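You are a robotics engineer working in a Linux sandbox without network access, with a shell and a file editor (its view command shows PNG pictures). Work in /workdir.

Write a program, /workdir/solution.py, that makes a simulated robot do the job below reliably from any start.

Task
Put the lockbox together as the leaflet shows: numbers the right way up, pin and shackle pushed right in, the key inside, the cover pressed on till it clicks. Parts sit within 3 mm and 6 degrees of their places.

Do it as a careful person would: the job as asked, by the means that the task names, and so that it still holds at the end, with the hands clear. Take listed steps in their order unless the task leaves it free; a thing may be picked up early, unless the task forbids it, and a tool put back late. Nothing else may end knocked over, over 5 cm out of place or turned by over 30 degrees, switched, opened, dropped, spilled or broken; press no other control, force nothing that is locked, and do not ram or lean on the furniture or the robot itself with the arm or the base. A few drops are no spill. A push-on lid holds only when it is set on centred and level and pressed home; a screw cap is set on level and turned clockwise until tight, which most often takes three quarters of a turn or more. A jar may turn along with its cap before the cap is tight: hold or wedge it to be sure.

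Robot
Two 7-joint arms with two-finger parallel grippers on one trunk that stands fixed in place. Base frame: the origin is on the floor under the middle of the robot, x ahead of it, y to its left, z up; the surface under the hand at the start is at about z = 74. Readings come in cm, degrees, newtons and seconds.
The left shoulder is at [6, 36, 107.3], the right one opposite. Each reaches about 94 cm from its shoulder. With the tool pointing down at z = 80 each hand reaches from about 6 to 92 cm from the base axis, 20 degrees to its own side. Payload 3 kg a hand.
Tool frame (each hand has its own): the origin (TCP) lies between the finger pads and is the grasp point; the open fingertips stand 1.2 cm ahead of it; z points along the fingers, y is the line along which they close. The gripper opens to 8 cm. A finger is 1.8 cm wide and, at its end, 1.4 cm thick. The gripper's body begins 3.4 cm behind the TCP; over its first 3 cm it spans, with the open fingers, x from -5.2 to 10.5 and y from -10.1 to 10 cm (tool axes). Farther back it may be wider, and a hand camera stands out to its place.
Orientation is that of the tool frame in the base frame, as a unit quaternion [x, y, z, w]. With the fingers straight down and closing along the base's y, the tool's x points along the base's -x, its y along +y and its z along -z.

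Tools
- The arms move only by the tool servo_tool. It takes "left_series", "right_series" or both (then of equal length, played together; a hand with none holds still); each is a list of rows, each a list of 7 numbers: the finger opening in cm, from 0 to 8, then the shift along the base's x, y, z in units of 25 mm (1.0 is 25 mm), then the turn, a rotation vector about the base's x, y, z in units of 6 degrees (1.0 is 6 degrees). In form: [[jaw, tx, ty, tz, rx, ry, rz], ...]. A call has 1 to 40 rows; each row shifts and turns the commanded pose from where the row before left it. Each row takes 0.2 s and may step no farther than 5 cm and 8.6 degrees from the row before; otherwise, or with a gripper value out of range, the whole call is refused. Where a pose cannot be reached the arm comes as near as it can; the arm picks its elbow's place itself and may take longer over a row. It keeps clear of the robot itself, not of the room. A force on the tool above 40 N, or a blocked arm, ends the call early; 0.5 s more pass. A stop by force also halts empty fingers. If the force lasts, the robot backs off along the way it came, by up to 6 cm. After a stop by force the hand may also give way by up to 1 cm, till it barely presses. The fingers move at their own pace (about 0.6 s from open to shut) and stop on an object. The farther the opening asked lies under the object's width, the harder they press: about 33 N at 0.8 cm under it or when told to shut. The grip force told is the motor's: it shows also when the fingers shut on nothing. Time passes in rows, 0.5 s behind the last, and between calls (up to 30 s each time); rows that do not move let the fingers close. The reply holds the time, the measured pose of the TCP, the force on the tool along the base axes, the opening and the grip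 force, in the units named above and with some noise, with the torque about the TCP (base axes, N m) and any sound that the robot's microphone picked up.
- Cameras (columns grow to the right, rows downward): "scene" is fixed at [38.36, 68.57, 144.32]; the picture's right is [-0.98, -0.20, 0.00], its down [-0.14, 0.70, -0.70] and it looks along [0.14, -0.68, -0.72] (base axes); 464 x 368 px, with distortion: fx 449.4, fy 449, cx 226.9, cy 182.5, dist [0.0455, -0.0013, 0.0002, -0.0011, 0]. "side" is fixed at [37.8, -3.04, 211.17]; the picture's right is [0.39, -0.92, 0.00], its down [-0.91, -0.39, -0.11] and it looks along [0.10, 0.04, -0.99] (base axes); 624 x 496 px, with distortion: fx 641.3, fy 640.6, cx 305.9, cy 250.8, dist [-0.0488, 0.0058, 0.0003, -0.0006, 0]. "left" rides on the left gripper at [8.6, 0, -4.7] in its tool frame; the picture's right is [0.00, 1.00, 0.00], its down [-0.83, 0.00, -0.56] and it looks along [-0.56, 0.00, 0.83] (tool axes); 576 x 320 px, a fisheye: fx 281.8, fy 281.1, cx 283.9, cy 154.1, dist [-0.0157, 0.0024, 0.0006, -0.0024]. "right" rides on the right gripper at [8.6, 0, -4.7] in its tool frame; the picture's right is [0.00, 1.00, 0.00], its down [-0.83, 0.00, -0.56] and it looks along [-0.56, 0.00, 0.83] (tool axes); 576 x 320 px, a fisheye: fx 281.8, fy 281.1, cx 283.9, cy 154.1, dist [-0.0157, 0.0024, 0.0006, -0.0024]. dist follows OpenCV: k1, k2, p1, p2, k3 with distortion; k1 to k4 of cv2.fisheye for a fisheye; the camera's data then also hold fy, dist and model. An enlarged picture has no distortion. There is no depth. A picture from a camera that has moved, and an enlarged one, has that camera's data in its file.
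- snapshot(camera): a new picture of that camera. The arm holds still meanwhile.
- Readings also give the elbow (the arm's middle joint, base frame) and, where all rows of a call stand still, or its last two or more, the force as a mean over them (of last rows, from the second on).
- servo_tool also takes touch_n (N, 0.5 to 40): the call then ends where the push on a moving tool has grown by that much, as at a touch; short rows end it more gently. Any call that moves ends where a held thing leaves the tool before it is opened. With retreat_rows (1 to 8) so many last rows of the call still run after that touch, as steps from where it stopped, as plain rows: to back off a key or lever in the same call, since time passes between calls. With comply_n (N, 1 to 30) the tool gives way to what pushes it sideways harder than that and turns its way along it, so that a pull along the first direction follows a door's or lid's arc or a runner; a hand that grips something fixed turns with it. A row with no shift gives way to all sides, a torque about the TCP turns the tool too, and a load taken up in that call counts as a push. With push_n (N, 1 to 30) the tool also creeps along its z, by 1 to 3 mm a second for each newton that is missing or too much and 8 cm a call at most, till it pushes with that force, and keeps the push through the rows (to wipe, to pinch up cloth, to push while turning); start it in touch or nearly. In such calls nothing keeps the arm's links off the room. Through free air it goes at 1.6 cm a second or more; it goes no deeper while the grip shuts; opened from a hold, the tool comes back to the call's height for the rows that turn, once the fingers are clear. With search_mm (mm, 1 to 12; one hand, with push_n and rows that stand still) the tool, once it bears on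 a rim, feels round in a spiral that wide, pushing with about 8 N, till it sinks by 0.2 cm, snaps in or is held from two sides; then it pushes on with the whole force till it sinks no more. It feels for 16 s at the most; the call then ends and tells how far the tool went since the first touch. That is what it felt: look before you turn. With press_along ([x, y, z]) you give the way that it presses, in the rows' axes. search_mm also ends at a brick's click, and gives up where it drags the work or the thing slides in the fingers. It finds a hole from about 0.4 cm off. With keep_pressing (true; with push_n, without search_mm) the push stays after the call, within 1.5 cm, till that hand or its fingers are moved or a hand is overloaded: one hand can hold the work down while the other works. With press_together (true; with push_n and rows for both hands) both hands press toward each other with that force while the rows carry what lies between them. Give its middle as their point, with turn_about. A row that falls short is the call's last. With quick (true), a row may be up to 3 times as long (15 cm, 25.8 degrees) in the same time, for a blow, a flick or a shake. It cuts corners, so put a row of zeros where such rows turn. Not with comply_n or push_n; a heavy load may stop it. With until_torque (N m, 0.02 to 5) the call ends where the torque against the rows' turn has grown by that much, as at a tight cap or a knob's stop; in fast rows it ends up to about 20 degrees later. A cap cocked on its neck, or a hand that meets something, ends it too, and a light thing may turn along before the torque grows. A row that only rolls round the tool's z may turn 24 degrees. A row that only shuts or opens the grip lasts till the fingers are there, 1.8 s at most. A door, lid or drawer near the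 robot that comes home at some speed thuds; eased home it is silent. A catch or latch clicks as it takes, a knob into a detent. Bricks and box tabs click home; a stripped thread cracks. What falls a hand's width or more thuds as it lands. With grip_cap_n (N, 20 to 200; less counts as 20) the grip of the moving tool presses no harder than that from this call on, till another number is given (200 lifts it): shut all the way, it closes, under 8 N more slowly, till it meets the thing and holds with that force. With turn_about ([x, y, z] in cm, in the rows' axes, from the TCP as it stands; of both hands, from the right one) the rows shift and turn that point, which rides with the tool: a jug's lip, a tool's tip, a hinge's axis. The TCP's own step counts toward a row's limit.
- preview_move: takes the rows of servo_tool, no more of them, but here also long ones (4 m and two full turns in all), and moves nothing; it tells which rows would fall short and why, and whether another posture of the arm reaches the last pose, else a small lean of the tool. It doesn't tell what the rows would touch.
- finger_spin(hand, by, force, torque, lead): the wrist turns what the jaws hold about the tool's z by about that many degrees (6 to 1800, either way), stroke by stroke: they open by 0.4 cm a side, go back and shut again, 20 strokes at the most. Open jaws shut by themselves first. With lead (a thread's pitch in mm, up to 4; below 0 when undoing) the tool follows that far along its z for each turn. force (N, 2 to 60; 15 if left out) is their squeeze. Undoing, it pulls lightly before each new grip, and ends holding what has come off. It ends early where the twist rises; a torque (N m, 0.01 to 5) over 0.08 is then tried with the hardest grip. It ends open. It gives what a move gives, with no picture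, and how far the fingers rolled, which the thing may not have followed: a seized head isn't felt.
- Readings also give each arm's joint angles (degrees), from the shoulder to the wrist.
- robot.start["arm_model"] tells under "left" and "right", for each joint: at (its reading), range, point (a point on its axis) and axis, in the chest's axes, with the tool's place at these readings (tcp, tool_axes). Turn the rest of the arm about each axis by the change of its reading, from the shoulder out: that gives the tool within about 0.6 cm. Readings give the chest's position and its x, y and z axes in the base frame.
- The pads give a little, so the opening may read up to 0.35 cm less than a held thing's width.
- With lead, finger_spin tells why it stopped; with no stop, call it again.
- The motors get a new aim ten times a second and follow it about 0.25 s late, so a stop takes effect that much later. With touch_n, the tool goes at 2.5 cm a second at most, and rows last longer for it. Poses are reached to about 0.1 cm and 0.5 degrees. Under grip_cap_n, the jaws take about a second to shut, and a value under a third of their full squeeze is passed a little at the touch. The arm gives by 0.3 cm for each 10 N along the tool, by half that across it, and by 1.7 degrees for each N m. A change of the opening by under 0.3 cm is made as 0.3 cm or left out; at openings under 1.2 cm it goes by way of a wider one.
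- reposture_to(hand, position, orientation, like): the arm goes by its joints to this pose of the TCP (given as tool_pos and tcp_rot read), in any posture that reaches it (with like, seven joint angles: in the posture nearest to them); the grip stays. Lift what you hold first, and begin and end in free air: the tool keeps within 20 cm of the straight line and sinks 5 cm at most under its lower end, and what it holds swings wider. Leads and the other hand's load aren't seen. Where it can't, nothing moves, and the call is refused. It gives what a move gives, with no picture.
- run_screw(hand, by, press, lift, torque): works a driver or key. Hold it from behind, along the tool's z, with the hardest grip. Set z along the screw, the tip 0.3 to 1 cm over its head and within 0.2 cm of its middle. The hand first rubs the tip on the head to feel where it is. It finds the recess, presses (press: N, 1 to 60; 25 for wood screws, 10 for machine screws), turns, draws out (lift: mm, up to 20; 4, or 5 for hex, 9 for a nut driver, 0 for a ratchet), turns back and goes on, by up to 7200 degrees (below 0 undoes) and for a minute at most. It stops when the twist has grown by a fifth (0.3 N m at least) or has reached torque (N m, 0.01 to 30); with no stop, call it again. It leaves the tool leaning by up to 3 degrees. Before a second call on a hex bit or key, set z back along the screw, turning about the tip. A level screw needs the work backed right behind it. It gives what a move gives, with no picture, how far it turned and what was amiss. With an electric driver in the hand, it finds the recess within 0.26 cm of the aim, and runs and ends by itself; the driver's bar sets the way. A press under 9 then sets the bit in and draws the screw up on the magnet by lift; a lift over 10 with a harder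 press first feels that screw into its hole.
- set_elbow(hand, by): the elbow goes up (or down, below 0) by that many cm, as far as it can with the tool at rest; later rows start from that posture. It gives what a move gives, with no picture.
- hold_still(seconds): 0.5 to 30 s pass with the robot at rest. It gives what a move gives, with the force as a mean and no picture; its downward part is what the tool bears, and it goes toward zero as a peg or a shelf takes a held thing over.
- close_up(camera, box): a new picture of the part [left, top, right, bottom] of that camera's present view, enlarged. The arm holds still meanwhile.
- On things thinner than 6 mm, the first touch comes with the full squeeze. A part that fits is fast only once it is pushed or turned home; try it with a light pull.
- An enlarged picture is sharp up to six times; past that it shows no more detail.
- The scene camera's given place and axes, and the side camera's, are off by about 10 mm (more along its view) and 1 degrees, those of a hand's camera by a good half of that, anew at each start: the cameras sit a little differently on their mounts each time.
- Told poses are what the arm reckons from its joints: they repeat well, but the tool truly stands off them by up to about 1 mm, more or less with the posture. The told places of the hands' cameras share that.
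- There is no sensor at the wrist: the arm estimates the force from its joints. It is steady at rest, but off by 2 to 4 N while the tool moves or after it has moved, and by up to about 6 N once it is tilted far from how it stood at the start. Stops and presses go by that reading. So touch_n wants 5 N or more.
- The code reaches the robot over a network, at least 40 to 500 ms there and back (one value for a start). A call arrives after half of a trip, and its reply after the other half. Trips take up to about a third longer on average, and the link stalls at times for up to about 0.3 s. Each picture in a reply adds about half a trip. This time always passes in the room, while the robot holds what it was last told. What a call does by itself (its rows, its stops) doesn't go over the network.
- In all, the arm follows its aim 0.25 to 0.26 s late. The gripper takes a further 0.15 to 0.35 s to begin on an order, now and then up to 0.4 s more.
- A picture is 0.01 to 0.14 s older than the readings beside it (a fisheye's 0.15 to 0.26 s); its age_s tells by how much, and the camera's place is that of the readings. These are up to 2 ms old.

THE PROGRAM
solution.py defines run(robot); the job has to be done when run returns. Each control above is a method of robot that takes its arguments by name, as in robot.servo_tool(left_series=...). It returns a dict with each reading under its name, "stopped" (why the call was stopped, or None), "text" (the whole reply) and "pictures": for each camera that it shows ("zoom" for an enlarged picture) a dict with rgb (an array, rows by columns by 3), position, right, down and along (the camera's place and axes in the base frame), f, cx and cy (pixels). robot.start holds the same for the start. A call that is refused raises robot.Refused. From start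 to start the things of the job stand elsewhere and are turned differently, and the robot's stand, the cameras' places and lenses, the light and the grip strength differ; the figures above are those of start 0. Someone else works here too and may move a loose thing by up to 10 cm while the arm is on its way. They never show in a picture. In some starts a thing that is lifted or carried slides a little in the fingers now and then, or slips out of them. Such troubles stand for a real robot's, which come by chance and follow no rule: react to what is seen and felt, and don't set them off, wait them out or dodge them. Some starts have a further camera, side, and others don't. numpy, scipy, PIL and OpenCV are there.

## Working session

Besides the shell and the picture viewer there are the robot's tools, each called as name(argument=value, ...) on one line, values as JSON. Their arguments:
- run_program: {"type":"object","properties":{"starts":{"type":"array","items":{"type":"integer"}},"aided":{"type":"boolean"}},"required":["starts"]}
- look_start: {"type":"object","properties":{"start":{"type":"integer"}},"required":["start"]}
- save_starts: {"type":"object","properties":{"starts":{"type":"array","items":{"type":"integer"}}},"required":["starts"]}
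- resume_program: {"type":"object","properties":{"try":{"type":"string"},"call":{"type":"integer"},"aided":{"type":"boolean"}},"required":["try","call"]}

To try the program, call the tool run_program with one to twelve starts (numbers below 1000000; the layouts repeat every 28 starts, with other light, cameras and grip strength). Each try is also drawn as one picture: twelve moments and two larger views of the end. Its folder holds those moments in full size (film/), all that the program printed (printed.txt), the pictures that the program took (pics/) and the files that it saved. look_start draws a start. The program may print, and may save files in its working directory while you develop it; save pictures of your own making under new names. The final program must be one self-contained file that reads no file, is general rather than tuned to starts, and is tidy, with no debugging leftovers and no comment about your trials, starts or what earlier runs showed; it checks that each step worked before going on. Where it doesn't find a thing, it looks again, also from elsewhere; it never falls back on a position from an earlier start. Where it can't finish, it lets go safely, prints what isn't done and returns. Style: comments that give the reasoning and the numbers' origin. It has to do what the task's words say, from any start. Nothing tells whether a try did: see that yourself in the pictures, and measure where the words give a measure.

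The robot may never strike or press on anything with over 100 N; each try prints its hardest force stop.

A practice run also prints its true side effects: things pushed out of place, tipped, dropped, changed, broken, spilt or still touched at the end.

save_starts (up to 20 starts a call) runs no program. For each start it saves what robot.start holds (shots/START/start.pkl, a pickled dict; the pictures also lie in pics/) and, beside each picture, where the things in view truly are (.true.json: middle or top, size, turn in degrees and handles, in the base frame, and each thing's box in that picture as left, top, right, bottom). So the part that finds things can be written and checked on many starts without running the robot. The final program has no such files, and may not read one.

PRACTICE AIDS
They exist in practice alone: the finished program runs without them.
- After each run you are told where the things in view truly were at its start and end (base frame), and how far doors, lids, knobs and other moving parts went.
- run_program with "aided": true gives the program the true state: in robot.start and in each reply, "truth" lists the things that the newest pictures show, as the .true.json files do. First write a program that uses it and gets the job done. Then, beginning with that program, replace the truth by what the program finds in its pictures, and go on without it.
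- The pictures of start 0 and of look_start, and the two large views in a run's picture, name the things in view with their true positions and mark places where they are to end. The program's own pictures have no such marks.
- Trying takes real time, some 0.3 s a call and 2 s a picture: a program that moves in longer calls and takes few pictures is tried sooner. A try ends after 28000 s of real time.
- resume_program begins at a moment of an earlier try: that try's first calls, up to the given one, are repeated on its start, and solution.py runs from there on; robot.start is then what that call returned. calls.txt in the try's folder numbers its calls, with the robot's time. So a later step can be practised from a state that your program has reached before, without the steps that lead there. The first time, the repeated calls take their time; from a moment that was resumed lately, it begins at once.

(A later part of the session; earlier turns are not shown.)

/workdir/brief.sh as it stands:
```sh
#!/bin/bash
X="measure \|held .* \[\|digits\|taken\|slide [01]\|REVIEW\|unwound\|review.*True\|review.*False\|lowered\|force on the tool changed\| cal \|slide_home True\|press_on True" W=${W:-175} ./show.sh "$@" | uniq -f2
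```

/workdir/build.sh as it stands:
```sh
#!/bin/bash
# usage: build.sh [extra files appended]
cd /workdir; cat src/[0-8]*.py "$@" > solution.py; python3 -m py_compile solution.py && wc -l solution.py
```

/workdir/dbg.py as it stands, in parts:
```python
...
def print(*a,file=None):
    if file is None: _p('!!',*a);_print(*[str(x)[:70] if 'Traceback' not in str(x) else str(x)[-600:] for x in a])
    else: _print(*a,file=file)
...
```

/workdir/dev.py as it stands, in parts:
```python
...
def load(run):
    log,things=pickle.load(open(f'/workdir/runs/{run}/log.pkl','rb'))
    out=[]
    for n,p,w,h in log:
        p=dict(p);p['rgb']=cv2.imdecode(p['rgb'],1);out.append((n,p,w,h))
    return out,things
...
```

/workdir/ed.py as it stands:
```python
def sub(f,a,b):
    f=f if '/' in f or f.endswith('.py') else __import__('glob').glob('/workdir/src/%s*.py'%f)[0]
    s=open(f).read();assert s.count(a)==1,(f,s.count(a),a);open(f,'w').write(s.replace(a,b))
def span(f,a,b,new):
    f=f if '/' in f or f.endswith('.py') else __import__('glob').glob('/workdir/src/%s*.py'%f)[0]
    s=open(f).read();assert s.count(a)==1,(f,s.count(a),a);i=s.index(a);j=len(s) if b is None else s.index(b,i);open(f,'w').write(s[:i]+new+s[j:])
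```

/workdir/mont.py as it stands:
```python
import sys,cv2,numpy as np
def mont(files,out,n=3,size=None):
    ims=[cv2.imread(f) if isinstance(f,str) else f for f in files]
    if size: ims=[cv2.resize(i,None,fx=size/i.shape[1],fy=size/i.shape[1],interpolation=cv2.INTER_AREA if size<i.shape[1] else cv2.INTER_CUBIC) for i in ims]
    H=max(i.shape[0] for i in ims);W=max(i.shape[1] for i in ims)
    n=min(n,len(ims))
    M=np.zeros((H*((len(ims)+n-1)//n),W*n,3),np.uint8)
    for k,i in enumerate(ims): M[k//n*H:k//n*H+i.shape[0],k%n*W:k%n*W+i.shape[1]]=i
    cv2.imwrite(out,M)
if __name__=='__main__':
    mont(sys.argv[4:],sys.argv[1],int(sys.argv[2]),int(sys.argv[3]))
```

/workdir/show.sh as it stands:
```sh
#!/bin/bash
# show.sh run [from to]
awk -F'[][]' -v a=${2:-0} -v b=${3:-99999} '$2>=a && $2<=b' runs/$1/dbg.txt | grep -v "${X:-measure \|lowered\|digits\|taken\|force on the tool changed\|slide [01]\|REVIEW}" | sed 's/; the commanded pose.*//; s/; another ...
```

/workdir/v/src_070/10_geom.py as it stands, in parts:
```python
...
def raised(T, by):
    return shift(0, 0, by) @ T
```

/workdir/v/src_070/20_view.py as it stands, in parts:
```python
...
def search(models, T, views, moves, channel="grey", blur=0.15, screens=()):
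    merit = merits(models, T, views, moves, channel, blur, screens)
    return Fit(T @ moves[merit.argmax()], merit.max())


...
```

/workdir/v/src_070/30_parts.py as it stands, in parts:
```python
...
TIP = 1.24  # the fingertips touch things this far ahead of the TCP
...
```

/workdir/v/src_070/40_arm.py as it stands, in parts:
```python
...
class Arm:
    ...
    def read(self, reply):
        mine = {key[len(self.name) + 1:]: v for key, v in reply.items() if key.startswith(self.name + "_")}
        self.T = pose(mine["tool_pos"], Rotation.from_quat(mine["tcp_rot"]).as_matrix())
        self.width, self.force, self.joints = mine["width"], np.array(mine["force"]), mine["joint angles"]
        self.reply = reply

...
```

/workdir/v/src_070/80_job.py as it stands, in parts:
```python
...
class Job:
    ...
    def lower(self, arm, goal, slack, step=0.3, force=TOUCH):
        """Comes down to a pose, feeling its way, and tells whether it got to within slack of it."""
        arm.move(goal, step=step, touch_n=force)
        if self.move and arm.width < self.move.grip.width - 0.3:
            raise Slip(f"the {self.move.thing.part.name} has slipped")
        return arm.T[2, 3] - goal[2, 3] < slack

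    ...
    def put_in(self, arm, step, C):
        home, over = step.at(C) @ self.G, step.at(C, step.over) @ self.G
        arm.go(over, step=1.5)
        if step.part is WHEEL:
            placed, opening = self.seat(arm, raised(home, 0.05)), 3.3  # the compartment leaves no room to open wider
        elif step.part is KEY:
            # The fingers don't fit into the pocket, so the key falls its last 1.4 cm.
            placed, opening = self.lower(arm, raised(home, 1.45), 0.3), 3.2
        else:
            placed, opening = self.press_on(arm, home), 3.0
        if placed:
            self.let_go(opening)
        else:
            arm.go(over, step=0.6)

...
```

run_program(starts=[235,236,237,238,239,240])

```text
start 235: the program ran to its end; ended at 593 s after 420 calls; force stops 1, the hardest at 40 N; side effects: none; picture: runs/071_start235/film.png
truly, at the start (base frame, cm): lockbox case middle [58.7, 9.5, 75.9], turned -26.0 degrees; number wheel middle [68.9, 3.6, 75.5], turned 136.0 degrees; number wheel middle [73.8, 5.8, 75.5], turned 117.0 degrees; number wheel middle [78.7, -22.6, 75.5], turned 48.0 degrees; axle pin middle [46.8, -5.2, 74.5], turned -74.0 degrees; steel shackle middle [75.6, -11.3, 76.2], turned -96.0 degrees; door key middle [60.4, 24.2, 74.5], turned 171.0 degrees; lockbox cover middle [78.3, 31.1, 76.2], turned -45.0 degrees; wheel holder middle [61.0, -10.0, 74.8], turned -90.0 degrees; shackle block middle [74.2, -11.2, 74.9], turned -96.0 degrees; cover rest block middle [74.6, 36.0, 75.2], turned -77.0 degrees
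truly, at the end (base frame, cm): lockbox case middle [37.6, -4.2, 75.9], turned 4.0 degrees; number wheel middle [37.6, -4.0, 76.9], turned 4.0 degrees; number wheel middle [39.4, -3.9, 76.8], turned 4.0 degrees; number wheel middle [35.8, -4.1, 76.9], turned 4.0 degrees; axle pin middle [38.5, -3.9, 76.9], turned 4.0 degrees; steel shackle middle [37.0, 4.2, 76.0], turned 4.0 degrees; door key middle [37.9, -9.3, 76.5], turned 3.0 degrees; lockbox cover middle [37.6, -4.2, 77.9], turned 4.0 degrees
the lockbox is together

start 236: the program ran to its end; ended at 1034 s after 724 calls; force stops 0; side effects: none; picture: runs/071_start236/film.png
truly, at the start (base frame, cm): lockbox case middle [69.7, 14.8, 75.9], turned -4.0 degrees; number wheel middle [82.4, 25.5, 75.5], turned 152.0 degrees; number wheel middle [83.3, 17.7, 75.5], turned 180.0 degrees; number wheel middle [52.3, 13.9, 75.5], turned -4.0 degrees; axle pin middle [56.6, -15.1, 74.5], turned -112.0 degrees; steel shackle middle [79.2, -7.9, 76.2], turned -61.0 degrees; door key middle [50.8, 32.9, 74.5], turned 176.0 degrees; lockbox cover middle [64.1, 33.3, 75.9], turned 50.0 degrees; wheel holder middle [66.0, -5.0, 74.8], turned -90.0 degrees; shackle block middle [78.1, -8.6, 74.9], turned -61.0 degrees; cover rest block middle [72.0, 39.0, 75.2], turned -90.0 degrees
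truly, at the end (base frame, cm): lockbox case middle [44.0, 0.4, 75.9], turned -139.0 degrees; number wheel middle [44.2, 0.3, 76.9], turned -139.0 degrees; number wheel middle [42.9, -0.9, 76.8], turned -139.0 degrees; number wheel middle [45.5, 1.4, 76.9], turned -139.0 degrees; axle pin middle [43.5, -0.3, 76.9], turned -139.0 degrees; steel shackle middle [49.5, -6.0, 76.0], turned -139.0 degrees; door key middle [40.8, 4.3, 76.5], turned -139.0 degrees; lockbox cover middle [44.0, 0.4, 77.9], turned -139.0 degrees
the left hand has lost what it held; looking again
the right hand has lost what it held; looking again
the shackle has slid far in the fingers; looking again
the lockbox is together

start 237: the program ran to its end; ended at 542 s after 372 calls; force stops 0; side effects: none; picture: runs/071_start237/film.png
truly, at the start (base frame, cm): lockbox case middle [68.3, -3.0, 75.9], turned -90.0 degrees; number wheel middle [58.7, -12.7, 75.5], turned 133.0 degrees; number wheel middle [57.0, -2.3, 75.5], turned 152.0 degrees; number wheel middle [56.2, -7.4, 75.5], turned 60.0 degrees; axle pin middle [53.6, -36.8, 74.5], turned -8.0 degrees; steel shackle middle [77.2, -21.5, 76.2], turned -75.0 degrees; door key middle [49.9, 0.3, 74.5], turned -60.0 degrees; lockbox cover middle [53.0, 20.0, 76.5], turned -108.0 degrees; cover rest block middle [53.0, 20.0, 75.2], turned -108.0 degrees; wheel holder middle [56.0, -25.0, 74.8], turned -90.0 degrees; shackle block middle [76.0, -21.8, 74.9], turned -75.0 degrees
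truly, at the end (base frame, cm): lockbox case middle [39.8, 1.8, 75.9], turned 1.0 degrees; number wheel middle [38.0, 1.9, 76.8], turned 1.0 degrees; number wheel middle [41.6, 2.0, 76.8], turned 1.0 degrees; number wheel middle [39.7, 2.0, 76.8], turned 1.0 degrees; axle pin middle [40.6, 2.0, 76.9], turned 1.0 degrees; steel shackle middle [39.6, 10.2, 76.0], turned 1.0 degrees; door key middle [39.9, -3.4, 76.5], turned 1.0 degrees; lockbox cover middle [39.8, 1.8, 77.9], turned 1.0 degrees; wheel holder middle [56.0, -25.0, 74.8], turned -90.0 degrees; cover rest block middle [53.0, 20.0, 75.2], turned -108.0 degrees
the lockbox is together

start 238: the program ran to its end; ended at 998 s after 720 calls; force stops 0; side effects: none; picture: runs/071_start238/film.png
truly, at the start (base frame, cm): lockbox case middle [71.4, 4.9, 75.9], turned -110.0 degrees; number wheel middle [85.4, 8.1, 75.5], turned 78.0 degrees; number wheel middle [55.1, 7.1, 75.5], turned -100.0 degrees; number wheel middle [78.4, -27.1, 75.5], turned 180.0 degrees; axle pin middle [57.5, -19.7, 74.5], turned -125.0 degrees; steel shackle middle [84.7, -13.0, 76.2], turned -97.0 degrees; door key middle [67.3, 19.8, 74.5], turned -35.0 degrees; lockbox cover middle [81.0, 26.0, 76.4], turned -125.0 degrees; wheel holder middle [71.0, -15.0, 74.8], turned -90.0 degrees; cover rest block middle [84.0, 20.0, 75.2], turned -108.0 degrees; shackle block middle [83.4, -12.9, 74.9], turned -97.0 degrees
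truly, at the end (base frame, cm): lockbox case middle [43.8, -0.1, 75.9], turned -35.0 degrees; number wheel middle [45.4, -0.9, 76.9], turned -35.0 degrees; number wheel middle [42.4, 1.1, 76.9], turned -35.0 degrees; number wheel middle [43.8, 0.1, 76.8], turned -35.0 degrees; axle pin middle [44.6, -0.4, 76.9], turned -35.0 degrees; steel shackle middle [48.6, 6.9, 76.0], turned -35.0 degrees; door key middle [40.9, -4.2, 76.5], turned -35.0 degrees; lockbox cover middle [43.8, -0.1, 77.9], turned -34.0 degrees
something is in the way of the case; looking again
the right hand has lost what it held; looking again
the key isn't where it was seen; looking again
the lockbox is together

start 239: the program ran to its end; ended at 1029 s after 630 calls; force stops 0; side effects: none; picture: runs/071_start239/film.png
truly, at the start (base frame, cm): lockbox case middle [44.2, -6.4, 75.9], turned -151.0 degrees; number wheel middle [79.3, -3.7, 75.5], turned -167.0 degrees; number wheel middle [66.6, 7.4, 75.5], turned -121.0 degrees; number wheel middle [65.7, -7.7, 75.5], turned 153.0 degrees; axle pin middle [45.8, -25.4, 74.5], turned -137.0 degrees; steel shackle middle [77.1, -20.9, 76.2], turned -96.0 degrees; door key middle [52.7, 11.8, 74.5], turned -135.0 degrees; lockbox cover middle [59.3, 23.7, 76.4], turned 65.0 degrees; wheel holder middle [61.0, -20.0, 74.8], turned -90.0 degrees; cover rest block middle [55.3, 26.2, 75.2], turned -111.0 degrees; shackle block middle [75.7, -20.7, 74.9], turned -96.0 degrees
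truly, at the end (base frame, cm): lockbox case middle [44.1, 0.5, 75.9], turned -136.0 degrees; number wheel middle [43.0, -0.9, 76.8], turned -136.0 degrees; number wheel middle [44.2, 0.3, 76.9], turned -136.0 degrees; number wheel middle [45.6, 1.6, 76.8], turned -136.0 degrees; axle pin middle [43.6, -0.3, 76.9], turned -136.0 degrees; steel shackle middle [50.0, -5.6, 76.0], turned -136.0 degrees; door key middle [40.6, 4.1, 76.5], turned -136.0 degrees; lockbox cover middle [44.1, 0.5, 77.9], turned -136.0 degrees; cover rest block middle [55.2, 26.2, 75.2], turned -111.0 degrees
the right hand has lost what it held; looking again
the shackle has slid far in the fingers; looking again
the lockbox is together

start 240: the program ran to its end; ended at 575 s after 398 calls; force stops 0; side effects: none; picture: runs/071_start240/film.png
truly, at the start (base frame, cm): lockbox case middle [71.7, 7.7, 75.9], turned 170.0 degrees; number wheel middle [55.6, 5.4, 75.5], turned 96.0 degrees; number wheel middle [61.7, 2.3, 75.5], turned 159.0 degrees; number wheel middle [53.6, -13.6, 75.5], turned -17.0 degrees; axle pin middle [57.8, -29.9, 74.5], turned 33.0 degrees; steel shackle middle [80.9, -19.5, 76.2], turned -105.0 degrees; door key middle [61.9, 8.8, 74.5], turned 147.0 degrees; lockbox cover middle [70.2, 31.7, 76.3], turned 155.0 degrees; wheel holder middle [66.0, -15.0, 74.8], turned -90.0 degrees; shackle block middle [79.6, -19.1, 74.9], turned -105.0 degrees; cover rest block middle [69.7, 26.3, 75.2], turned -107.0 degrees
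truly, at the end (base frame, cm): lockbox case middle [43.6, -0.1, 75.9], turned -55.0 degrees; number wheel middle [43.8, 0.0, 76.8], turned -55.0 degrees; number wheel middle [44.8, -1.4, 76.8], turned -55.0 degrees; number wheel middle [42.8, 1.5, 76.8], turned -55.0 degrees; axle pin middle [44.3, -0.6, 76.9], turned -55.0 degrees; steel shackle middle [50.5, 4.8, 76.0], turned -55.0 degrees; door key middle [39.3, -3.0, 76.5], turned -59.0 degrees; lockbox cover middle [43.6, -0.1, 77.9], turned -55.0 degrees
the lockbox is together
```

```bash
cd /workdir; ls runs/071_start240 runs/071_start240/film | grep -v "^n[0-9]"; cat runs/071_start240/printed.txt | head; grep -A14 "PLAN key" runs/071_start240/dbg.txt | cut -c1-170; grep "40 N" -B3 -A2 runs/071_start235/dbg.txt | cut -c1-200; ./brief.sh 071_start238 | grep -v SURVEY | cut -c1-150
```

```text
runs/071_start240:
calls.txt
dbg.txt
film
film.png
joints.pkl
log.pkl
map075.png
pics
printed.txt
solution.py

runs/071_start240/film:
00_0s.png
01_28s.png
02_52s.png
03_78s.png
04_123s.png
05_156s.png
06_197s.png
07_244s.png
08_304s.png
09_380s.png
10_469s.png
11_575s.png
the lockbox is together
[318] 453s PLAN key : key at [61.7  8.9] 147, left arm, cost 0.3 (grip 0 lean 0) 
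[326] 469s   measure key 0.75 [-0.19 -0.09 -0.   -0.15]
[328] 472s   lowered [-0.06  0.    0.03] [ 0.5 -0.9  0.1] rows left None
[329] 472s   measure key 0.77 [0.03 0.02 0.   0.17]
[333] 478s   lowered [0.04 0.05 0.01] [ 0.1 -0.8  0.2] rows left None
[335] 481s   taken, width 2.47
[340] 489s   held key 0.89 [ 0.05 -0.01 -0.04  0.06 -0.62 -0.34]
[341] 489s   measure case 0.99 [0.04 0.11 0.04 0.03]
[343] 493s   lowered [-0.05 -0.06  0.01] [0.3 0.7 0. ] rows left None
[349] 500s   measure case 0.98 [ 0.04 -0.    0.01  0.04]
[350] 500s   measure key 0.82 [-0.12 -0.18  0.   -4.  ]
[350] 500s   review key True 
[351] 500s   digits 0.91
[351] 500s   review wheel 1 True 
[352] 500s   digits 0.96
[361] 515s   held key 0.82 [ 0.05  0.   -0.05 -0.02 -0.21 -0.16]
[362] 515s   measure case 1.00 [-0.09  0.   -0.02  0.09]
[366] 521s   lowered [-0.07  0.02  0.06] [-0.3 -0.6  3.7] rows left None
[367] 521s    stop stopped in row 1 (left hand): the force on the tool passed its limit at 40 N (the readings are from after the stop); the commanded pose is now the measured one []
[374] 530s   measure case 0.97 [ 0.05  0.04  0.07 -0.06]
[375] 530s   measure key 0.81 [-0.02 -0.03  0.   -1.03]
[72] 95s table 74.010 [ 0.2 -0.7 -1.6]
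[72] 95s PLAN wheel 1 : case at [71.3  4.8] -110, left arm, cost 2.4 (grip 0 lean 0) -> [44.  0.] -140
[95] 150s !! something is in the way of the case; looking again
[157] 215s PLAN wheel 1 : case at [56.4 -4.1] -125, right arm, cost 2.1 (grip 0 lean 0) -> [44.  0.] -35
[184] 280s PLAN wheel 1 : wheel at [55.  7.] 83, left arm, cost 0.1 (grip 0 lean 0) 
[191] 291s PLAN wheel 1 : wheel at [55.1  7.1] -99, left arm, cost 0.1 (grip 0 lean 0) 
[219] 326s PLAN wheel 2 : wheel at [ 78.3 -27. ] 1, right arm, cost 0.4 (grip 0 lean 0) 
[228] 339s PLAN wheel 2 : wheel at [ 78.4 -27.1] 179, right arm, cost 0.4 (grip 0 lean 0) 
[239] 358s !! the right hand has lost what it held; looking again
[311] 433s PLAN wheel 2 : wheel at [52.6 22.7] 38, left arm, cost 1.4 (grip 1 lean 48) -> [44. 14.] 23
[337] 495s PLAN wheel 2 : wheel at [44. 14.] 23, left arm, cost 0.2 (grip 0 lean 0) 
[342] 500s PLAN wheel 2 : wheel at [44.1 14. ] 23, left arm, cost 0.2 (grip 0 lean 0) 
[367] 534s PLAN wheel 3 : wheel at [85.1  8. ] 78, left arm, cost 4.0 (grip 3 lean 23) -> [56.  4.] 33
[372] 540s PLAN wheel 3 : wheel at [85.3  8.1] 78, left arm, cost 4.0 (grip 3 lean 23) -> [56.  4.] 33
[388] 566s PLAN wheel 3 : wheel at [56.  4.] 33, left arm, cost 0.2 (grip 0 lean 0) 
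[421] 603s PLAN pin : pin at [ 57.3 -19.7] -125, left arm, cost 0.6 (grip 0 lean 0) 
[469] 662s PLAN shackle : shackle at [ 84.9 -13. ] -97, right arm, cost 2.8 (grip 2 lean 23) -> [ 52. -10.] 22
[496] 707s PLAN shackle : shackle at [ 52. -10.] 22, right arm, cost 0.2 (grip 0 lean 0) 
[543] 770s PLAN key : key at [67.3 19.8] -35, left arm, cost 0.2 (grip 0 lean 0) 
[555] 787s !! the key isn't where it was seen; looking again
[602] 832s    preview right (row 12: the arm is stretched; short by 2.5 cm and 1.0 degrees; no clear posture reaches the last pose from here; it does 
[603] 832s    preview right (row 18: the arm is stretched; short by 1.4 cm and 1.0 degrees; no clear posture reaches the last pose from here; it does 
[604] 832s    preview right (row 21: the arm is stretched; short by 3.6 cm and 0.0 degrees; no clear posture reaches the last pose from here; it does 
[605] 832s    preview right (row 22: the arm is stretched; short by 0.6 cm and 0.0 degrees; no clear posture reaches the last pose from here; it does 
[606] 832s    preview right (row 24: the arm is stretched; short by 3.1 cm and 0.0 degrees; no clear posture reaches the last pose from here; it does 
[616] 841s PLAN key : cover at [81.  25.9] -124, left arm, cost 0.7 (grip 0 lean 21) -> [46. 26.] 70
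[642] 893s PLAN key : key at [71.6 26.3] -25, left arm, cost 0.3 (grip 0 lean 0) 
[678] 932s PLAN cover : cover at [46. 26.] 70, left arm, cost 0.2 (grip 0 lean 0) 
[720] 998s !! the lockbox is together
[720] 998s real 602s pics 140
```

```bash
cd /workdir; for f in runs/0[5-9]*/dbg.txt; do grep -B1 -m1 "review key True" $f | grep "measure key" | sed 's/.*\[//; s/\]//' | awk -v f=$f '{print $1,$2,$4,f}'; done > /tmp/k.txt; wc -l /tmp/k.txt; python3 - <<'E'
import numpy as np
a=np.loadtxt('/tmp/k.txt',usecols=(0,1,2));print(a.mean(0),a.std(0));n=[l.split()[3] for l in open('/tmp/k.txt')]
d=np.hypot(a[:,0],a[:,1])
for i in np.argsort(-np.maximum(d/.3,abs(a[:,2])/6))[:10]: print(a[i],n[i])
E
grep -h -B1 "40 N" runs/0[56789]*/dbg.txt | grep -v "^--" | grep -B1 "row 1 " | grep -v "^--" | cut -c1-110 | head -30
```

```text
52 /tmp/k.txt
[ 0.015      -0.01192308  0.43038462] [0.06001602 0.08997945 2.63206117]
[-0.02  0.27 13.2 ] runs/059_start204/dbg.txt
[-0.17  0.37 13.05] runs/063_start221/dbg.txt
[ 0.07 -0.24 -0.64] runs/056_start140/dbg.txt
[-0.12 -0.18 -4.  ] runs/071_start240/dbg.txt
[ 0.15 -0.13  0.19] runs/067_start226/dbg.txt
[ 0.13 -0.08 -0.05] runs/056_start133/dbg.txt
[ 0.12 -0.09 -0.46] runs/059_start205/dbg.txt
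[ 0.13  0.03 -0.23] runs/061_start211/dbg.txt
[ 0.08 -0.08  0.04] runs/062_start212/dbg.txt
[ 0.01 -0.11 -0.58] runs/067_start224/dbg.txt
[361] 541s   lowered [-0.05 -0.04  0.  ] [-0.7 -0.7  3.7] rows left None
[362] 541s    stop stopped in row 1 (right hand): the force on the tool passed its limit at 40 N (the readings
[155] 272s !! the left hand has lost what it held; looking again
[156] 272s    stop stopped in row 1 (left hand): the force on the tool passed its limit at 40 N (the readings 
[366] 521s   lowered [-0.07  0.02  0.06] [-0.3 -0.6  3.7] rows left None
[367] 521s    stop stopped in row 1 (left hand): the force on the tool passed its limit at 40 N (the readings 
```

```bash
cd /workdir; python3 - <<'E'
import json
d=json.load(open('shots/234/pics/000_side.true.json'))
d=d if isinstance(d,list) else d.get('things',d)
for t in d:
    if t['name'] in('door key','lockbox case','lockbox cover'): print(t)
E
grep -B8 -m1 "review key True" runs/059_start204/dbg.txt | cut -c1-150;  grep -B8 -m1 "review key True" runs/063_start221/dbg.txt | cut -c1-150; ls runs/059_start204/*_key.jpg runs/063_start221/*_key.jpg
```

```text
{'name': 'lockbox case', 'centre': [42.7, -19.1, 75.9], 'size': [7.8, 14.4, 3.8], 'yaw': 169.0, 'tilt': 0, 'foot_top_z': [74.0, 77.8], 'box': [273, 278, 343, 350]}
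{'name': 'door key', 'centre': [63.7, 10.0, 74.5], 'size': [5.6, 2.6, 1.0], 'yaw': -35.0, 'tilt': 0, 'foot_top_z': [74.0, 75.0], 'box': [233, 177, 254, 188]}
{'name': 'lockbox cover', 'centre': [52.1, 20.9, 76.5], 'size': [7.8, 14.4, 3.1], 'yaw': -100.0, 'tilt': 0, 'foot_top_z': [74.9, 78.0], 'box': [166, 187, 197, 223]}
[354] 506s   measure key 0.80 [ 0.01  0.   -0.   -0.02]
[358] 511s   lowered [-0.06 -0.04  0.03] [ 0.  -0.6  0.2] rows left None
[361] 515s   taken, width 2.48
[366] 523s   held key 0.91 [ 0.11  0.   -0.04 -0.02  0.59  0.26]
[367] 523s   measure case 1.00 [-0.11  0.15 -0.02 -0.06]
[371] 529s   lowered [-0.08 -0.02  0.01] [ 0.3 -1.5  1.1] rows left None
[377] 536s   measure case 0.99 [ 0.03 -0.04  0.06  0.12]
[378] 536s   measure key 0.24 [-0.02  0.27  0.   13.2 ]
[378] 536s   review key True 
[411] 603s   lowered [-0.11 -0.    0.09] [-1.8  1.4  1.1] rows left None
[415] 609s   taken, width 2.48
[420] 619s   held key 0.91 [-0.01  0.   -0.07  0.11  0.65  0.29]
[421] 619s   measure case 1.00 [0.03 0.02 0.01 0.19]
[424] 625s   lowered [ 0.02 -0.    0.01] [-3.1  0.1  0.3] rows left None
[431] 644s   unwound left [-9.5, -48.9, -10.7, 164.6, -9.2, 63.9, -12.6]
[436] 651s   measure case 0.99 [-0.04 -0.04  0.01  0.04]
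[437] 651s   measure key 0.28 [-0.17  0.37 -0.   13.05]
[437] 651s   review key True 
runs/059_start204/n349_key.jpg
runs/059_start204/n354_key.jpg
runs/059_start204/n378_key.jpg
runs/063_start221/n402_key.jpg
runs/063_start221/n407_key.jpg
runs/063_start221/n437_key.jpg
```

View /workdir/runs/063_start221/film.png

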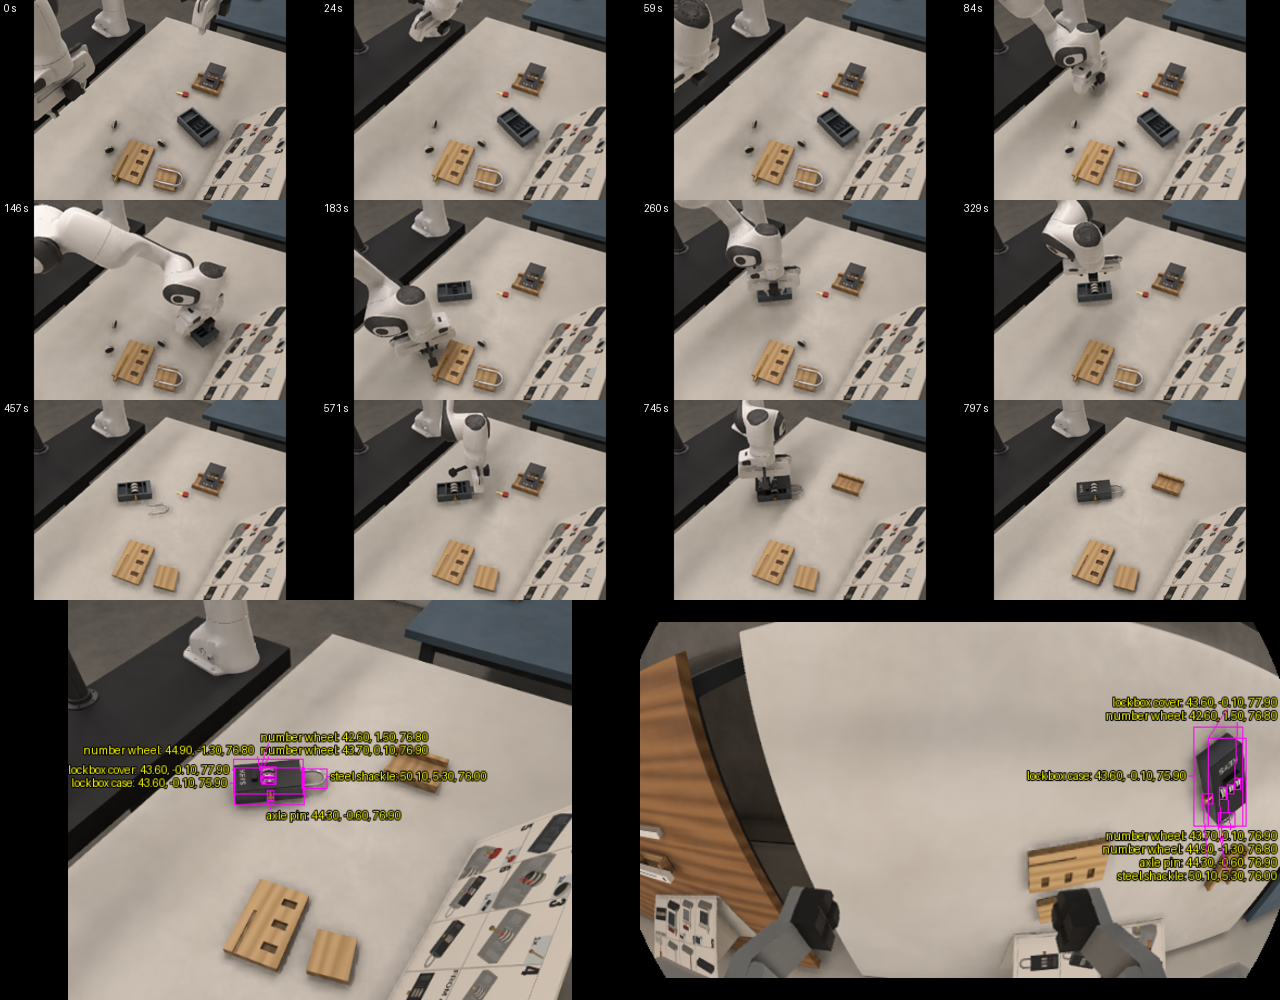

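```bash
cd /workdir; python3 mont.py /tmp/m.jpg 3 430 runs/059_start204/n378_key.jpg runs/063_start221/n437_key.jpg runs/071_start240/n350_key.jpg runs/059_start204/n378_review.jpg runs/063_start221/n437_review.jpg runs/071_start235/n375_key.jpg
```

```text
(no output)
```

View /tmp/m.jpg

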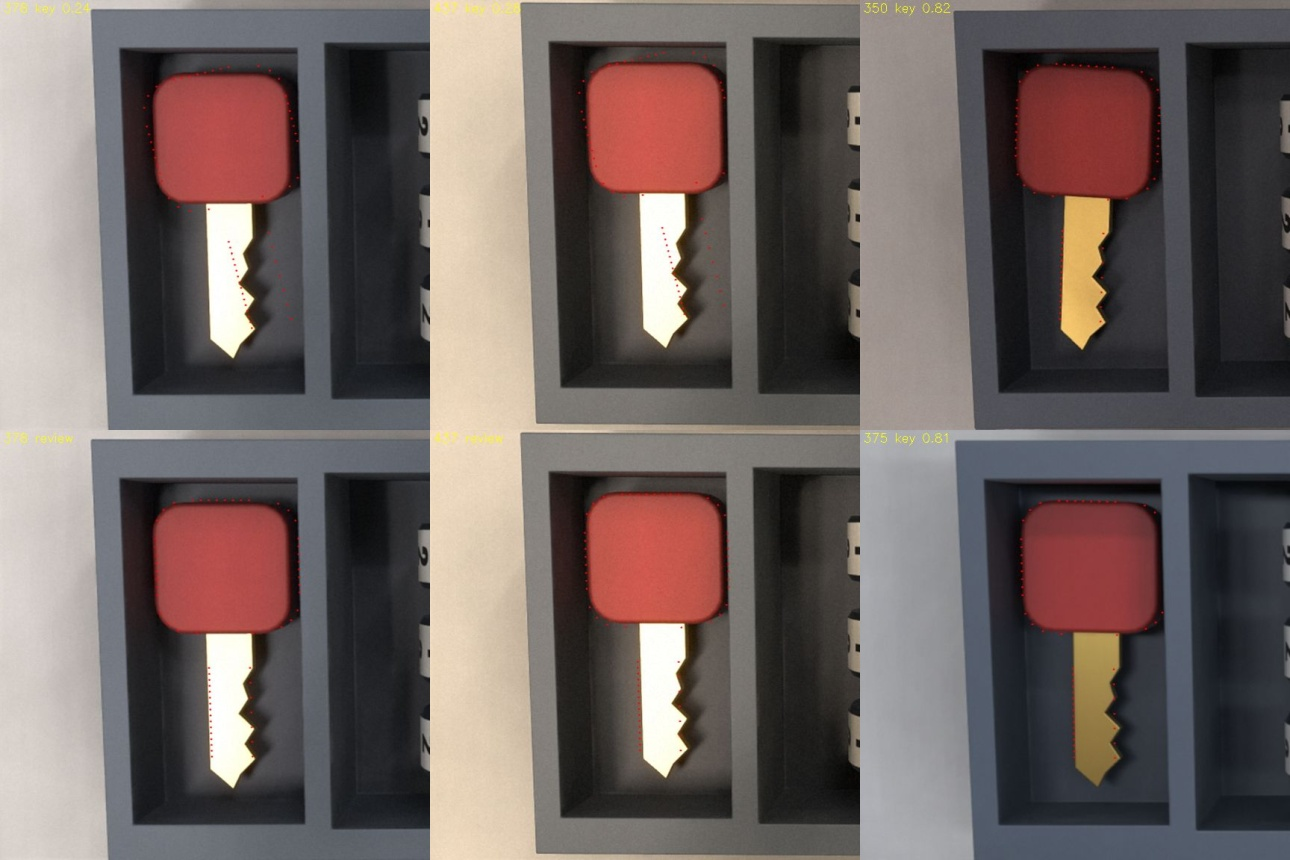

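```bash
cd /workdir; awk -F'[][]' '($2>=73&&$2<=157)' runs/071_start238/dbg.txt | cut -c1-220; python3 mont.py /tmp/m.jpg 3 464 runs/071_start238/film/0[2345]*.png; ls runs/071_start238/film
```

```text
[81] 128s   measure case 1.00 [-0.07  0.06 -0.04 -0.1 ]
[83] 132s   lowered [0.01 0.05 0.05] [-0.5  1.3  0.8] rows left None
[84] 132s   measure case 1.00 [-0.04 -0.01  0.06  0.05]
[88] 137s   lowered [ 0.02 -0.04  0.04] [0.2 1.5 2. ] rows left None
[92] 142s   taken, width 7.8
[95] 147s    stop stopped in row 13 (left hand): the force on the tool changed by as much as was asked; the  []
[95] 150s   lowered [ 0.05 -0.06  2.02] [-2.4  0.7 -5.2] rows left None
[95] 150s !! something is in the way of the case; looking again
[97] 150s    stop stopped in row 15 (left hand): the held thing left the tool; the commanded pose is now the []
[157] 215s SURVEY case(56.4 -4.1 -125) cover(81.0 26.0 -124) key(67.3 19.8 -34) pin(57.3 -19.7 -125) shackle(84.9 -13.0 -96) wheel(78.3 -27.0 1) wheel(85.2 8.0 79) wheel(55.0 7.0 83)
[157] 215s PLAN wheel 1 : case at [56.4 -4.1] -125, right arm, cost 2.1 (grip 0 lean 0) -> [44.  0.] -35
00_0s.png
01_36s.png
02_58s.png
03_126s.png
04_160s.png
05_240s.png
06_301s.png
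07_420s.png
08_532s.png
09_736s.png
10_861s.png
11_998s.png
```

```bash
cd /workdir; python3 - <<'E'
from ed import *
sub('80','''            # The fingers don't fit into the pocket, so the key falls its last 1.4 cm.
            placed, opening = self.lower(arm, raised(home, 1.45), 0.3), 3.2
''','''            # The fingers don't fit into the pocket, so they stop just over it and the key falls its last 1.5 cm.
            placed, opening = self.lower(arm, raised(home, C[2, 3] + TIP + 0.18 - home[2, 3]), 0.3), 3.2
''')
E
./build.sh dbg.py
```

```text
2329 solution.py
```

run_program(starts=[241,242,243,244,245,246])

```text
start 241: the program ran to its end; ended at 651 s after 429 calls; force stops 0; side effects: none; picture: runs/072_start241/film.png
truly, at the start (base frame, cm): lockbox case middle [55.7, 7.9, 75.9], turned -32.0 degrees; number wheel middle [74.4, 19.6, 75.5], turned -84.0 degrees; number wheel middle [76.8, -18.9, 75.5], turned -24.0 degrees; number wheel middle [58.4, -28.6, 75.5], turned -159.0 degrees; axle pin middle [31.4, -19.5, 74.5], turned 37.0 degrees; steel shackle middle [70.6, -7.5, 76.2], turned -110.0 degrees; door key middle [43.9, 16.0, 74.5], turned 110.0 degrees; lockbox cover middle [57.7, 37.5, 76.1], turned 178.0 degrees; wheel holder middle [56.0, -15.0, 74.8], turned -90.0 degrees; shackle block middle [69.3, -7.1, 74.9], turned -110.0 degrees; cover rest block middle [53.6, 31.7, 75.2], turned -96.0 degrees; leaflet middle [91.8, 16.6, 87.3], turned -82.0 degrees
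truly, at the end (base frame, cm): lockbox case middle [44.2, 0.0, 75.9], turned 104.0 degrees; number wheel middle [43.6, 1.7, 76.8], turned 104.0 degrees; number wheel middle [44.0, 0.0, 76.9], turned 104.0 degrees; number wheel middle [44.5, -1.7, 76.9], turned 104.0 degrees; axle pin middle [43.8, 0.8, 76.9], turned 104.0 degrees; steel shackle middle [36.1, -2.0, 76.0], turned 104.0 degrees; door key middle [49.2, 1.3, 76.5], turned 104.0 degrees; lockbox cover middle [44.2, 0.0, 77.9], turned 104.0 degrees; cover rest block middle [53.6, 31.7, 75.2], turned -96.0 degrees
the lockbox is together

start 242: the program ran to its end; ended at 1055 s after 779 calls; force stops 0; side effects: none; picture: runs/072_start242/film.png
truly, at the start (base frame, cm): lockbox case middle [72.9, 0.3, 75.9], turned 79.0 degrees; number wheel middle [51.4, 4.9, 75.5], turned 132.0 degrees; number wheel middle [74.4, -21.5, 75.5], turned -106.0 degrees; number wheel middle [53.3, -1.4, 75.5], turned 142.0 degrees; axle pin middle [66.1, -33.2, 74.5], turned 98.0 degrees; steel shackle middle [78.5, -13.3, 76.2], turned -91.0 degrees; door key middle [58.1, 6.9, 74.5], turned -11.0 degrees; lockbox cover middle [75.9, 20.0, 76.0], turned -47.0 degrees; cover rest block middle [73.9, 28.9, 75.2], turned -117.0 degrees; shackle block middle [77.2, -13.2, 74.9], turned -91.0 degrees; wheel holder middle [66.0, -15.0, 74.8], turned -90.0 degrees; leaflet middle [101.0, -6.1, 87.3], turned -102.0 degrees
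truly, at the end (base frame, cm): lockbox case middle [44.2, -2.9, 75.9], turned 18.0 degrees; number wheel middle [42.4, -3.3, 76.9], turned 18.0 degrees; number wheel middle [45.8, -2.2, 76.8], turned 18.0 degrees; number wheel middle [44.2, -2.7, 76.8], turned 18.0 degrees; axle pin middle [44.9, -2.4, 76.9], turned 18.0 degrees; steel shackle middle [41.6, 5.1, 76.0], turned 18.0 degrees; door key middle [45.8, -7.8, 76.5], turned 18.0 degrees; lockbox cover middle [44.2, -2.9, 77.9], turned 18.0 degrees
the right hand has lost what it held; looking again
the right hand has lost what it held; looking again
the shackle has slid far in the fingers; looking again
the lockbox is together

start 243: the program ran to its end; ended at 777 s after 524 calls; force stops 0; side effects: none; picture: runs/072_start243/film.png
truly, at the start (base frame, cm): lockbox case middle [55.5, -1.7, 75.9], turned 96.0 degrees; number wheel middle [73.1, -0.3, 75.5], turned -71.0 degrees; number wheel middle [80.3, -3.5, 75.5], turned -86.0 degrees; number wheel middle [51.8, -11.7, 75.5], turned -168.0 degrees; axle pin middle [45.7, -18.9, 74.5], turned -64.0 degrees; steel shackle middle [74.2, -19.4, 76.2], turned -61.0 degrees; door key middle [45.3, 14.6, 74.5], turned -125.0 degrees; lockbox cover middle [63.0, 22.9, 76.5], turned -127.0 degrees; wheel holder middle [61.0, -20.0, 74.8], turned -90.0 degrees; shackle block middle [73.1, -20.1, 74.9], turned -61.0 degrees; cover rest block middle [67.3, 19.2, 75.2], turned -105.0 degrees
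truly, at the end (base frame, cm): lockbox case middle [55.9, -1.9, 75.9], turned 96.0 degrees; number wheel middle [55.7, -1.9, 76.8], turned 96.0 degrees; number wheel middle [55.5, -0.2, 76.8], turned 96.0 degrees; number wheel middle [55.9, -3.7, 76.8], turned 96.0 degrees; axle pin middle [55.6, -1.1, 76.9], turned 97.0 degrees; steel shackle middle [47.5, -2.9, 76.0], turned 96.0 degrees; door key middle [60.9, -1.4, 76.5], turned 97.0 degrees; lockbox cover middle [55.9, -1.9, 77.9], turned 97.0 degrees
the right hand has lost what it held; looking again
the lockbox is together

start 244: the program ran to its end; ended at 554 s after 397 calls; force stops 0; side effects: none; picture: runs/072_start244/film.png
truly, at the start (base frame, cm): lockbox case middle [72.8, 4.9, 75.9], turned -166.0 degrees; number wheel middle [48.3, -1.4, 75.5], turned 132.0 degrees; number wheel middle [56.2, 9.6, 75.5], turned -30.0 degrees; number wheel middle [52.5, -25.2, 75.5], turned 61.0 degrees; axle pin middle [67.5, -24.3, 74.5], turned -157.0 degrees; steel shackle middle [74.7, -10.5, 76.2], turned -90.0 degrees; door key middle [58.3, 19.9, 74.5], turned -37.0 degrees; lockbox cover middle [62.4, 33.1, 76.2], turned 45.0 degrees; wheel holder middle [61.0, -10.0, 74.8], turned -90.0 degrees; shackle block middle [73.4, -10.5, 74.9], turned -90.0 degrees; cover rest block middle [56.0, 36.0, 75.2], turned -56.0 degrees; leaflet middle [93.9, 7.1, 87.3], turned -82.0 degrees
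truly, at the end (base frame, cm): lockbox case middle [41.7, 3.8, 75.9], turned -47.0 degrees; number wheel middle [40.7, 5.2, 76.9], turned -47.0 degrees; number wheel middle [43.1, 2.6, 76.9], turned -47.0 degrees; number wheel middle [41.8, 3.9, 76.9], turned -47.0 degrees; axle pin middle [42.5, 3.3, 76.9], turned -46.0 degrees; steel shackle middle [47.8, 9.6, 76.0], turned -47.0 degrees; door key middle [38.0, 0.1, 76.5], turned -47.0 degrees; lockbox cover middle [41.7, 3.8, 77.9], turned -47.0 degrees; cover rest block middle [56.0, 36.0, 75.2], turned -56.0 degrees
the lockbox is together

start 245: the program ran to its end; ended at 641 s after 398 calls; force stops 0; side effects: none; picture: runs/072_start245/film.png
truly, at the start (base frame, cm): lockbox case middle [60.6, -7.0, 75.9], turned 103.0 degrees; number wheel middle [76.3, 7.0, 75.5], turned -135.0 degrees; number wheel middle [74.0, -3.6, 75.5], turned -120.0 degrees; number wheel middle [50.2, -21.9, 75.5], turned 152.0 degrees; axle pin middle [64.4, -32.8, 75.5], turned -86.0 degrees; steel shackle middle [83.4, -14.7, 76.2], turned -57.0 degrees; door key middle [66.4, 5.1, 74.5], turned -31.0 degrees; lockbox cover middle [75.5, 29.2, 75.2], turned 85.0 degrees; cover rest block middle [72.0, 19.0, 75.2], turned -90.0 degrees; wheel holder middle [66.9, -28.5, 74.8], turned -86.0 degrees; shackle block middle [82.3, -15.5, 74.9], turned -57.0 degrees
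truly, at the end (base frame, cm): lockbox case middle [60.9, -7.1, 75.9], turned 103.0 degrees; number wheel middle [60.3, -5.4, 76.8], turned 103.0 degrees; number wheel middle [60.7, -7.1, 76.9], turned 103.0 degrees; number wheel middle [61.1, -8.9, 76.9], turned 103.0 degrees; axle pin middle [60.5, -6.3, 76.9], turned 103.0 degrees; steel shackle middle [52.7, -9.1, 76.0], turned 103.0 degrees; door key middle [65.9, -5.9, 76.5], turned 103.0 degrees; lockbox cover middle [60.9, -7.1, 77.9], turned 103.0 degrees
the lockbox is together

start 246: the program ran to its end; ended at 1072 s after 835 calls; force stops 1, the hardest at 40 N; side effects: none; picture: runs/072_start246/film.png
truly, at the start (base frame, cm): lockbox case middle [74.8, 15.0, 75.9], turned 15.0 degrees; number wheel middle [59.3, -27.4, 75.5], turned -116.0 degrees; number wheel middle [48.6, -3.0, 75.5], turned 136.0 degrees; number wheel middle [49.9, -15.5, 75.5], turned -145.0 degrees; axle pin middle [78.6, -21.5, 74.5], turned 40.0 degrees; steel shackle middle [75.9, -3.9, 76.2], turned -121.0 degrees; door key middle [62.0, 9.8, 74.5], turned -47.0 degrees; lockbox cover middle [62.0, 37.3, 76.5], turned -9.0 degrees; cover rest block middle [58.7, 30.8, 75.2], turned -73.0 degrees; wheel holder middle [61.0, -10.0, 74.8], turned -90.0 degrees; shackle block middle [74.8, -3.2, 74.9], turned -121.0 degrees
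truly, at the end (base frame, cm): lockbox case middle [41.5, 1.9, 75.9], turned -45.0 degrees; number wheel middle [40.3, 3.3, 76.9], turned -45.0 degrees; number wheel middle [41.6, 2.1, 76.8], turned -45.0 degrees; number wheel middle [42.9, 0.8, 76.8], turned -45.0 degrees; axle pin middle [42.3, 1.5, 76.9], turned -45.0 degrees; steel shackle middle [47.4, 7.9, 76.0], turned -45.0 degrees; door key middle [38.0, -1.8, 76.5], turned -45.0 degrees; lockbox cover middle [41.5, 1.9, 77.9], turned -45.0 degrees; cover rest block middle [58.7, 30.9, 75.2], turned -73.0 degrees
the shackle has slid far in the fingers; looking again
the left hand has lost what it held; looking again
the key isn't where it was seen; looking again
the left hand has lost what it held; looking again
the lockbox is together
```

```bash
cd /workdir; grep -B3 -A1 "40 N" runs/072_start246/dbg.txt | cut -c1-160; cat > t93.py <<'E'
import glob,re,collections
C=collections.Counter();n=0
for f in sorted(glob.glob('runs/0[4-9][0-9]_*/dbg.txt')):
    if int(f[5:8])<46: continue
    L=open(f).read().split('\n')
    if not any(' cal ' in l for l in L) or any('INJECT' in l or 'injected' in l for l in L): continue
    n+=1;part=ph=None
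    for l in L:
        m=re.search(r'PLAN .* : (\w+) at',l)
        if m: part,ph=m.group(1)+(' reloc' if '->' in l else ''),'lift'
        if 'taken' in l: ph='carry'
        if '  held ' in l: ph='after station'
        if 'lowered' in l and ph=='after station': ph='after lowering'
        if '!!' in l and ('lost' in l or 'slipped' in l or 'slid' in l): C[part,ph,'slid' if 'slid' in l else 'lost']+=1
print(n)
for k in sorted(C): print(k,C[k])
E
python3 t93.py
```

```text
[14] 12s cal left 1.00 [-0.06 -0.04  0.16 -0.04  0.   -0.33]
[24] 18s cal right 1.00 [-0.18  0.45 -1.09 -0.48 -0.09 -0.59]
[73] 89s    stop stopped in row 7 (right hand): the force on the tool passed its limit at 40 N (the readings are from after the stop); the commanded pose is now
[76] 94s table 73.990 [ 0.8 -1.1 -0.9]
82
('case reloc', 'carry', 'lost') 7
('case reloc', 'lift', 'lost') 1
('cover', 'after station', 'lost') 1
('cover', 'carry', 'lost') 4
('cover', 'lift', 'lost') 1
('cover reloc', 'lift', 'lost') 1
('key', 'carry', 'lost') 3
('key', 'lift', 'lost') 1
('pin', 'after station', 'slid') 1
('pin', 'carry', 'lost') 8
('pin', 'lift', 'lost') 5
('pin reloc', 'carry', 'lost') 4
('shackle', 'after lowering', 'lost') 3
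('shackle', 'after station', 'slid') 8
('shackle', 'carry', 'lost') 9
('shackle', 'lift', 'lost') 1
('shackle reloc', 'carry', 'lost') 2
('shackle reloc', 'lift', 'lost') 1
('wheel', 'carry', 'lost') 13
('wheel', 'lift', 'lost') 1
('wheel reloc', 'carry', 'lost') 4
```

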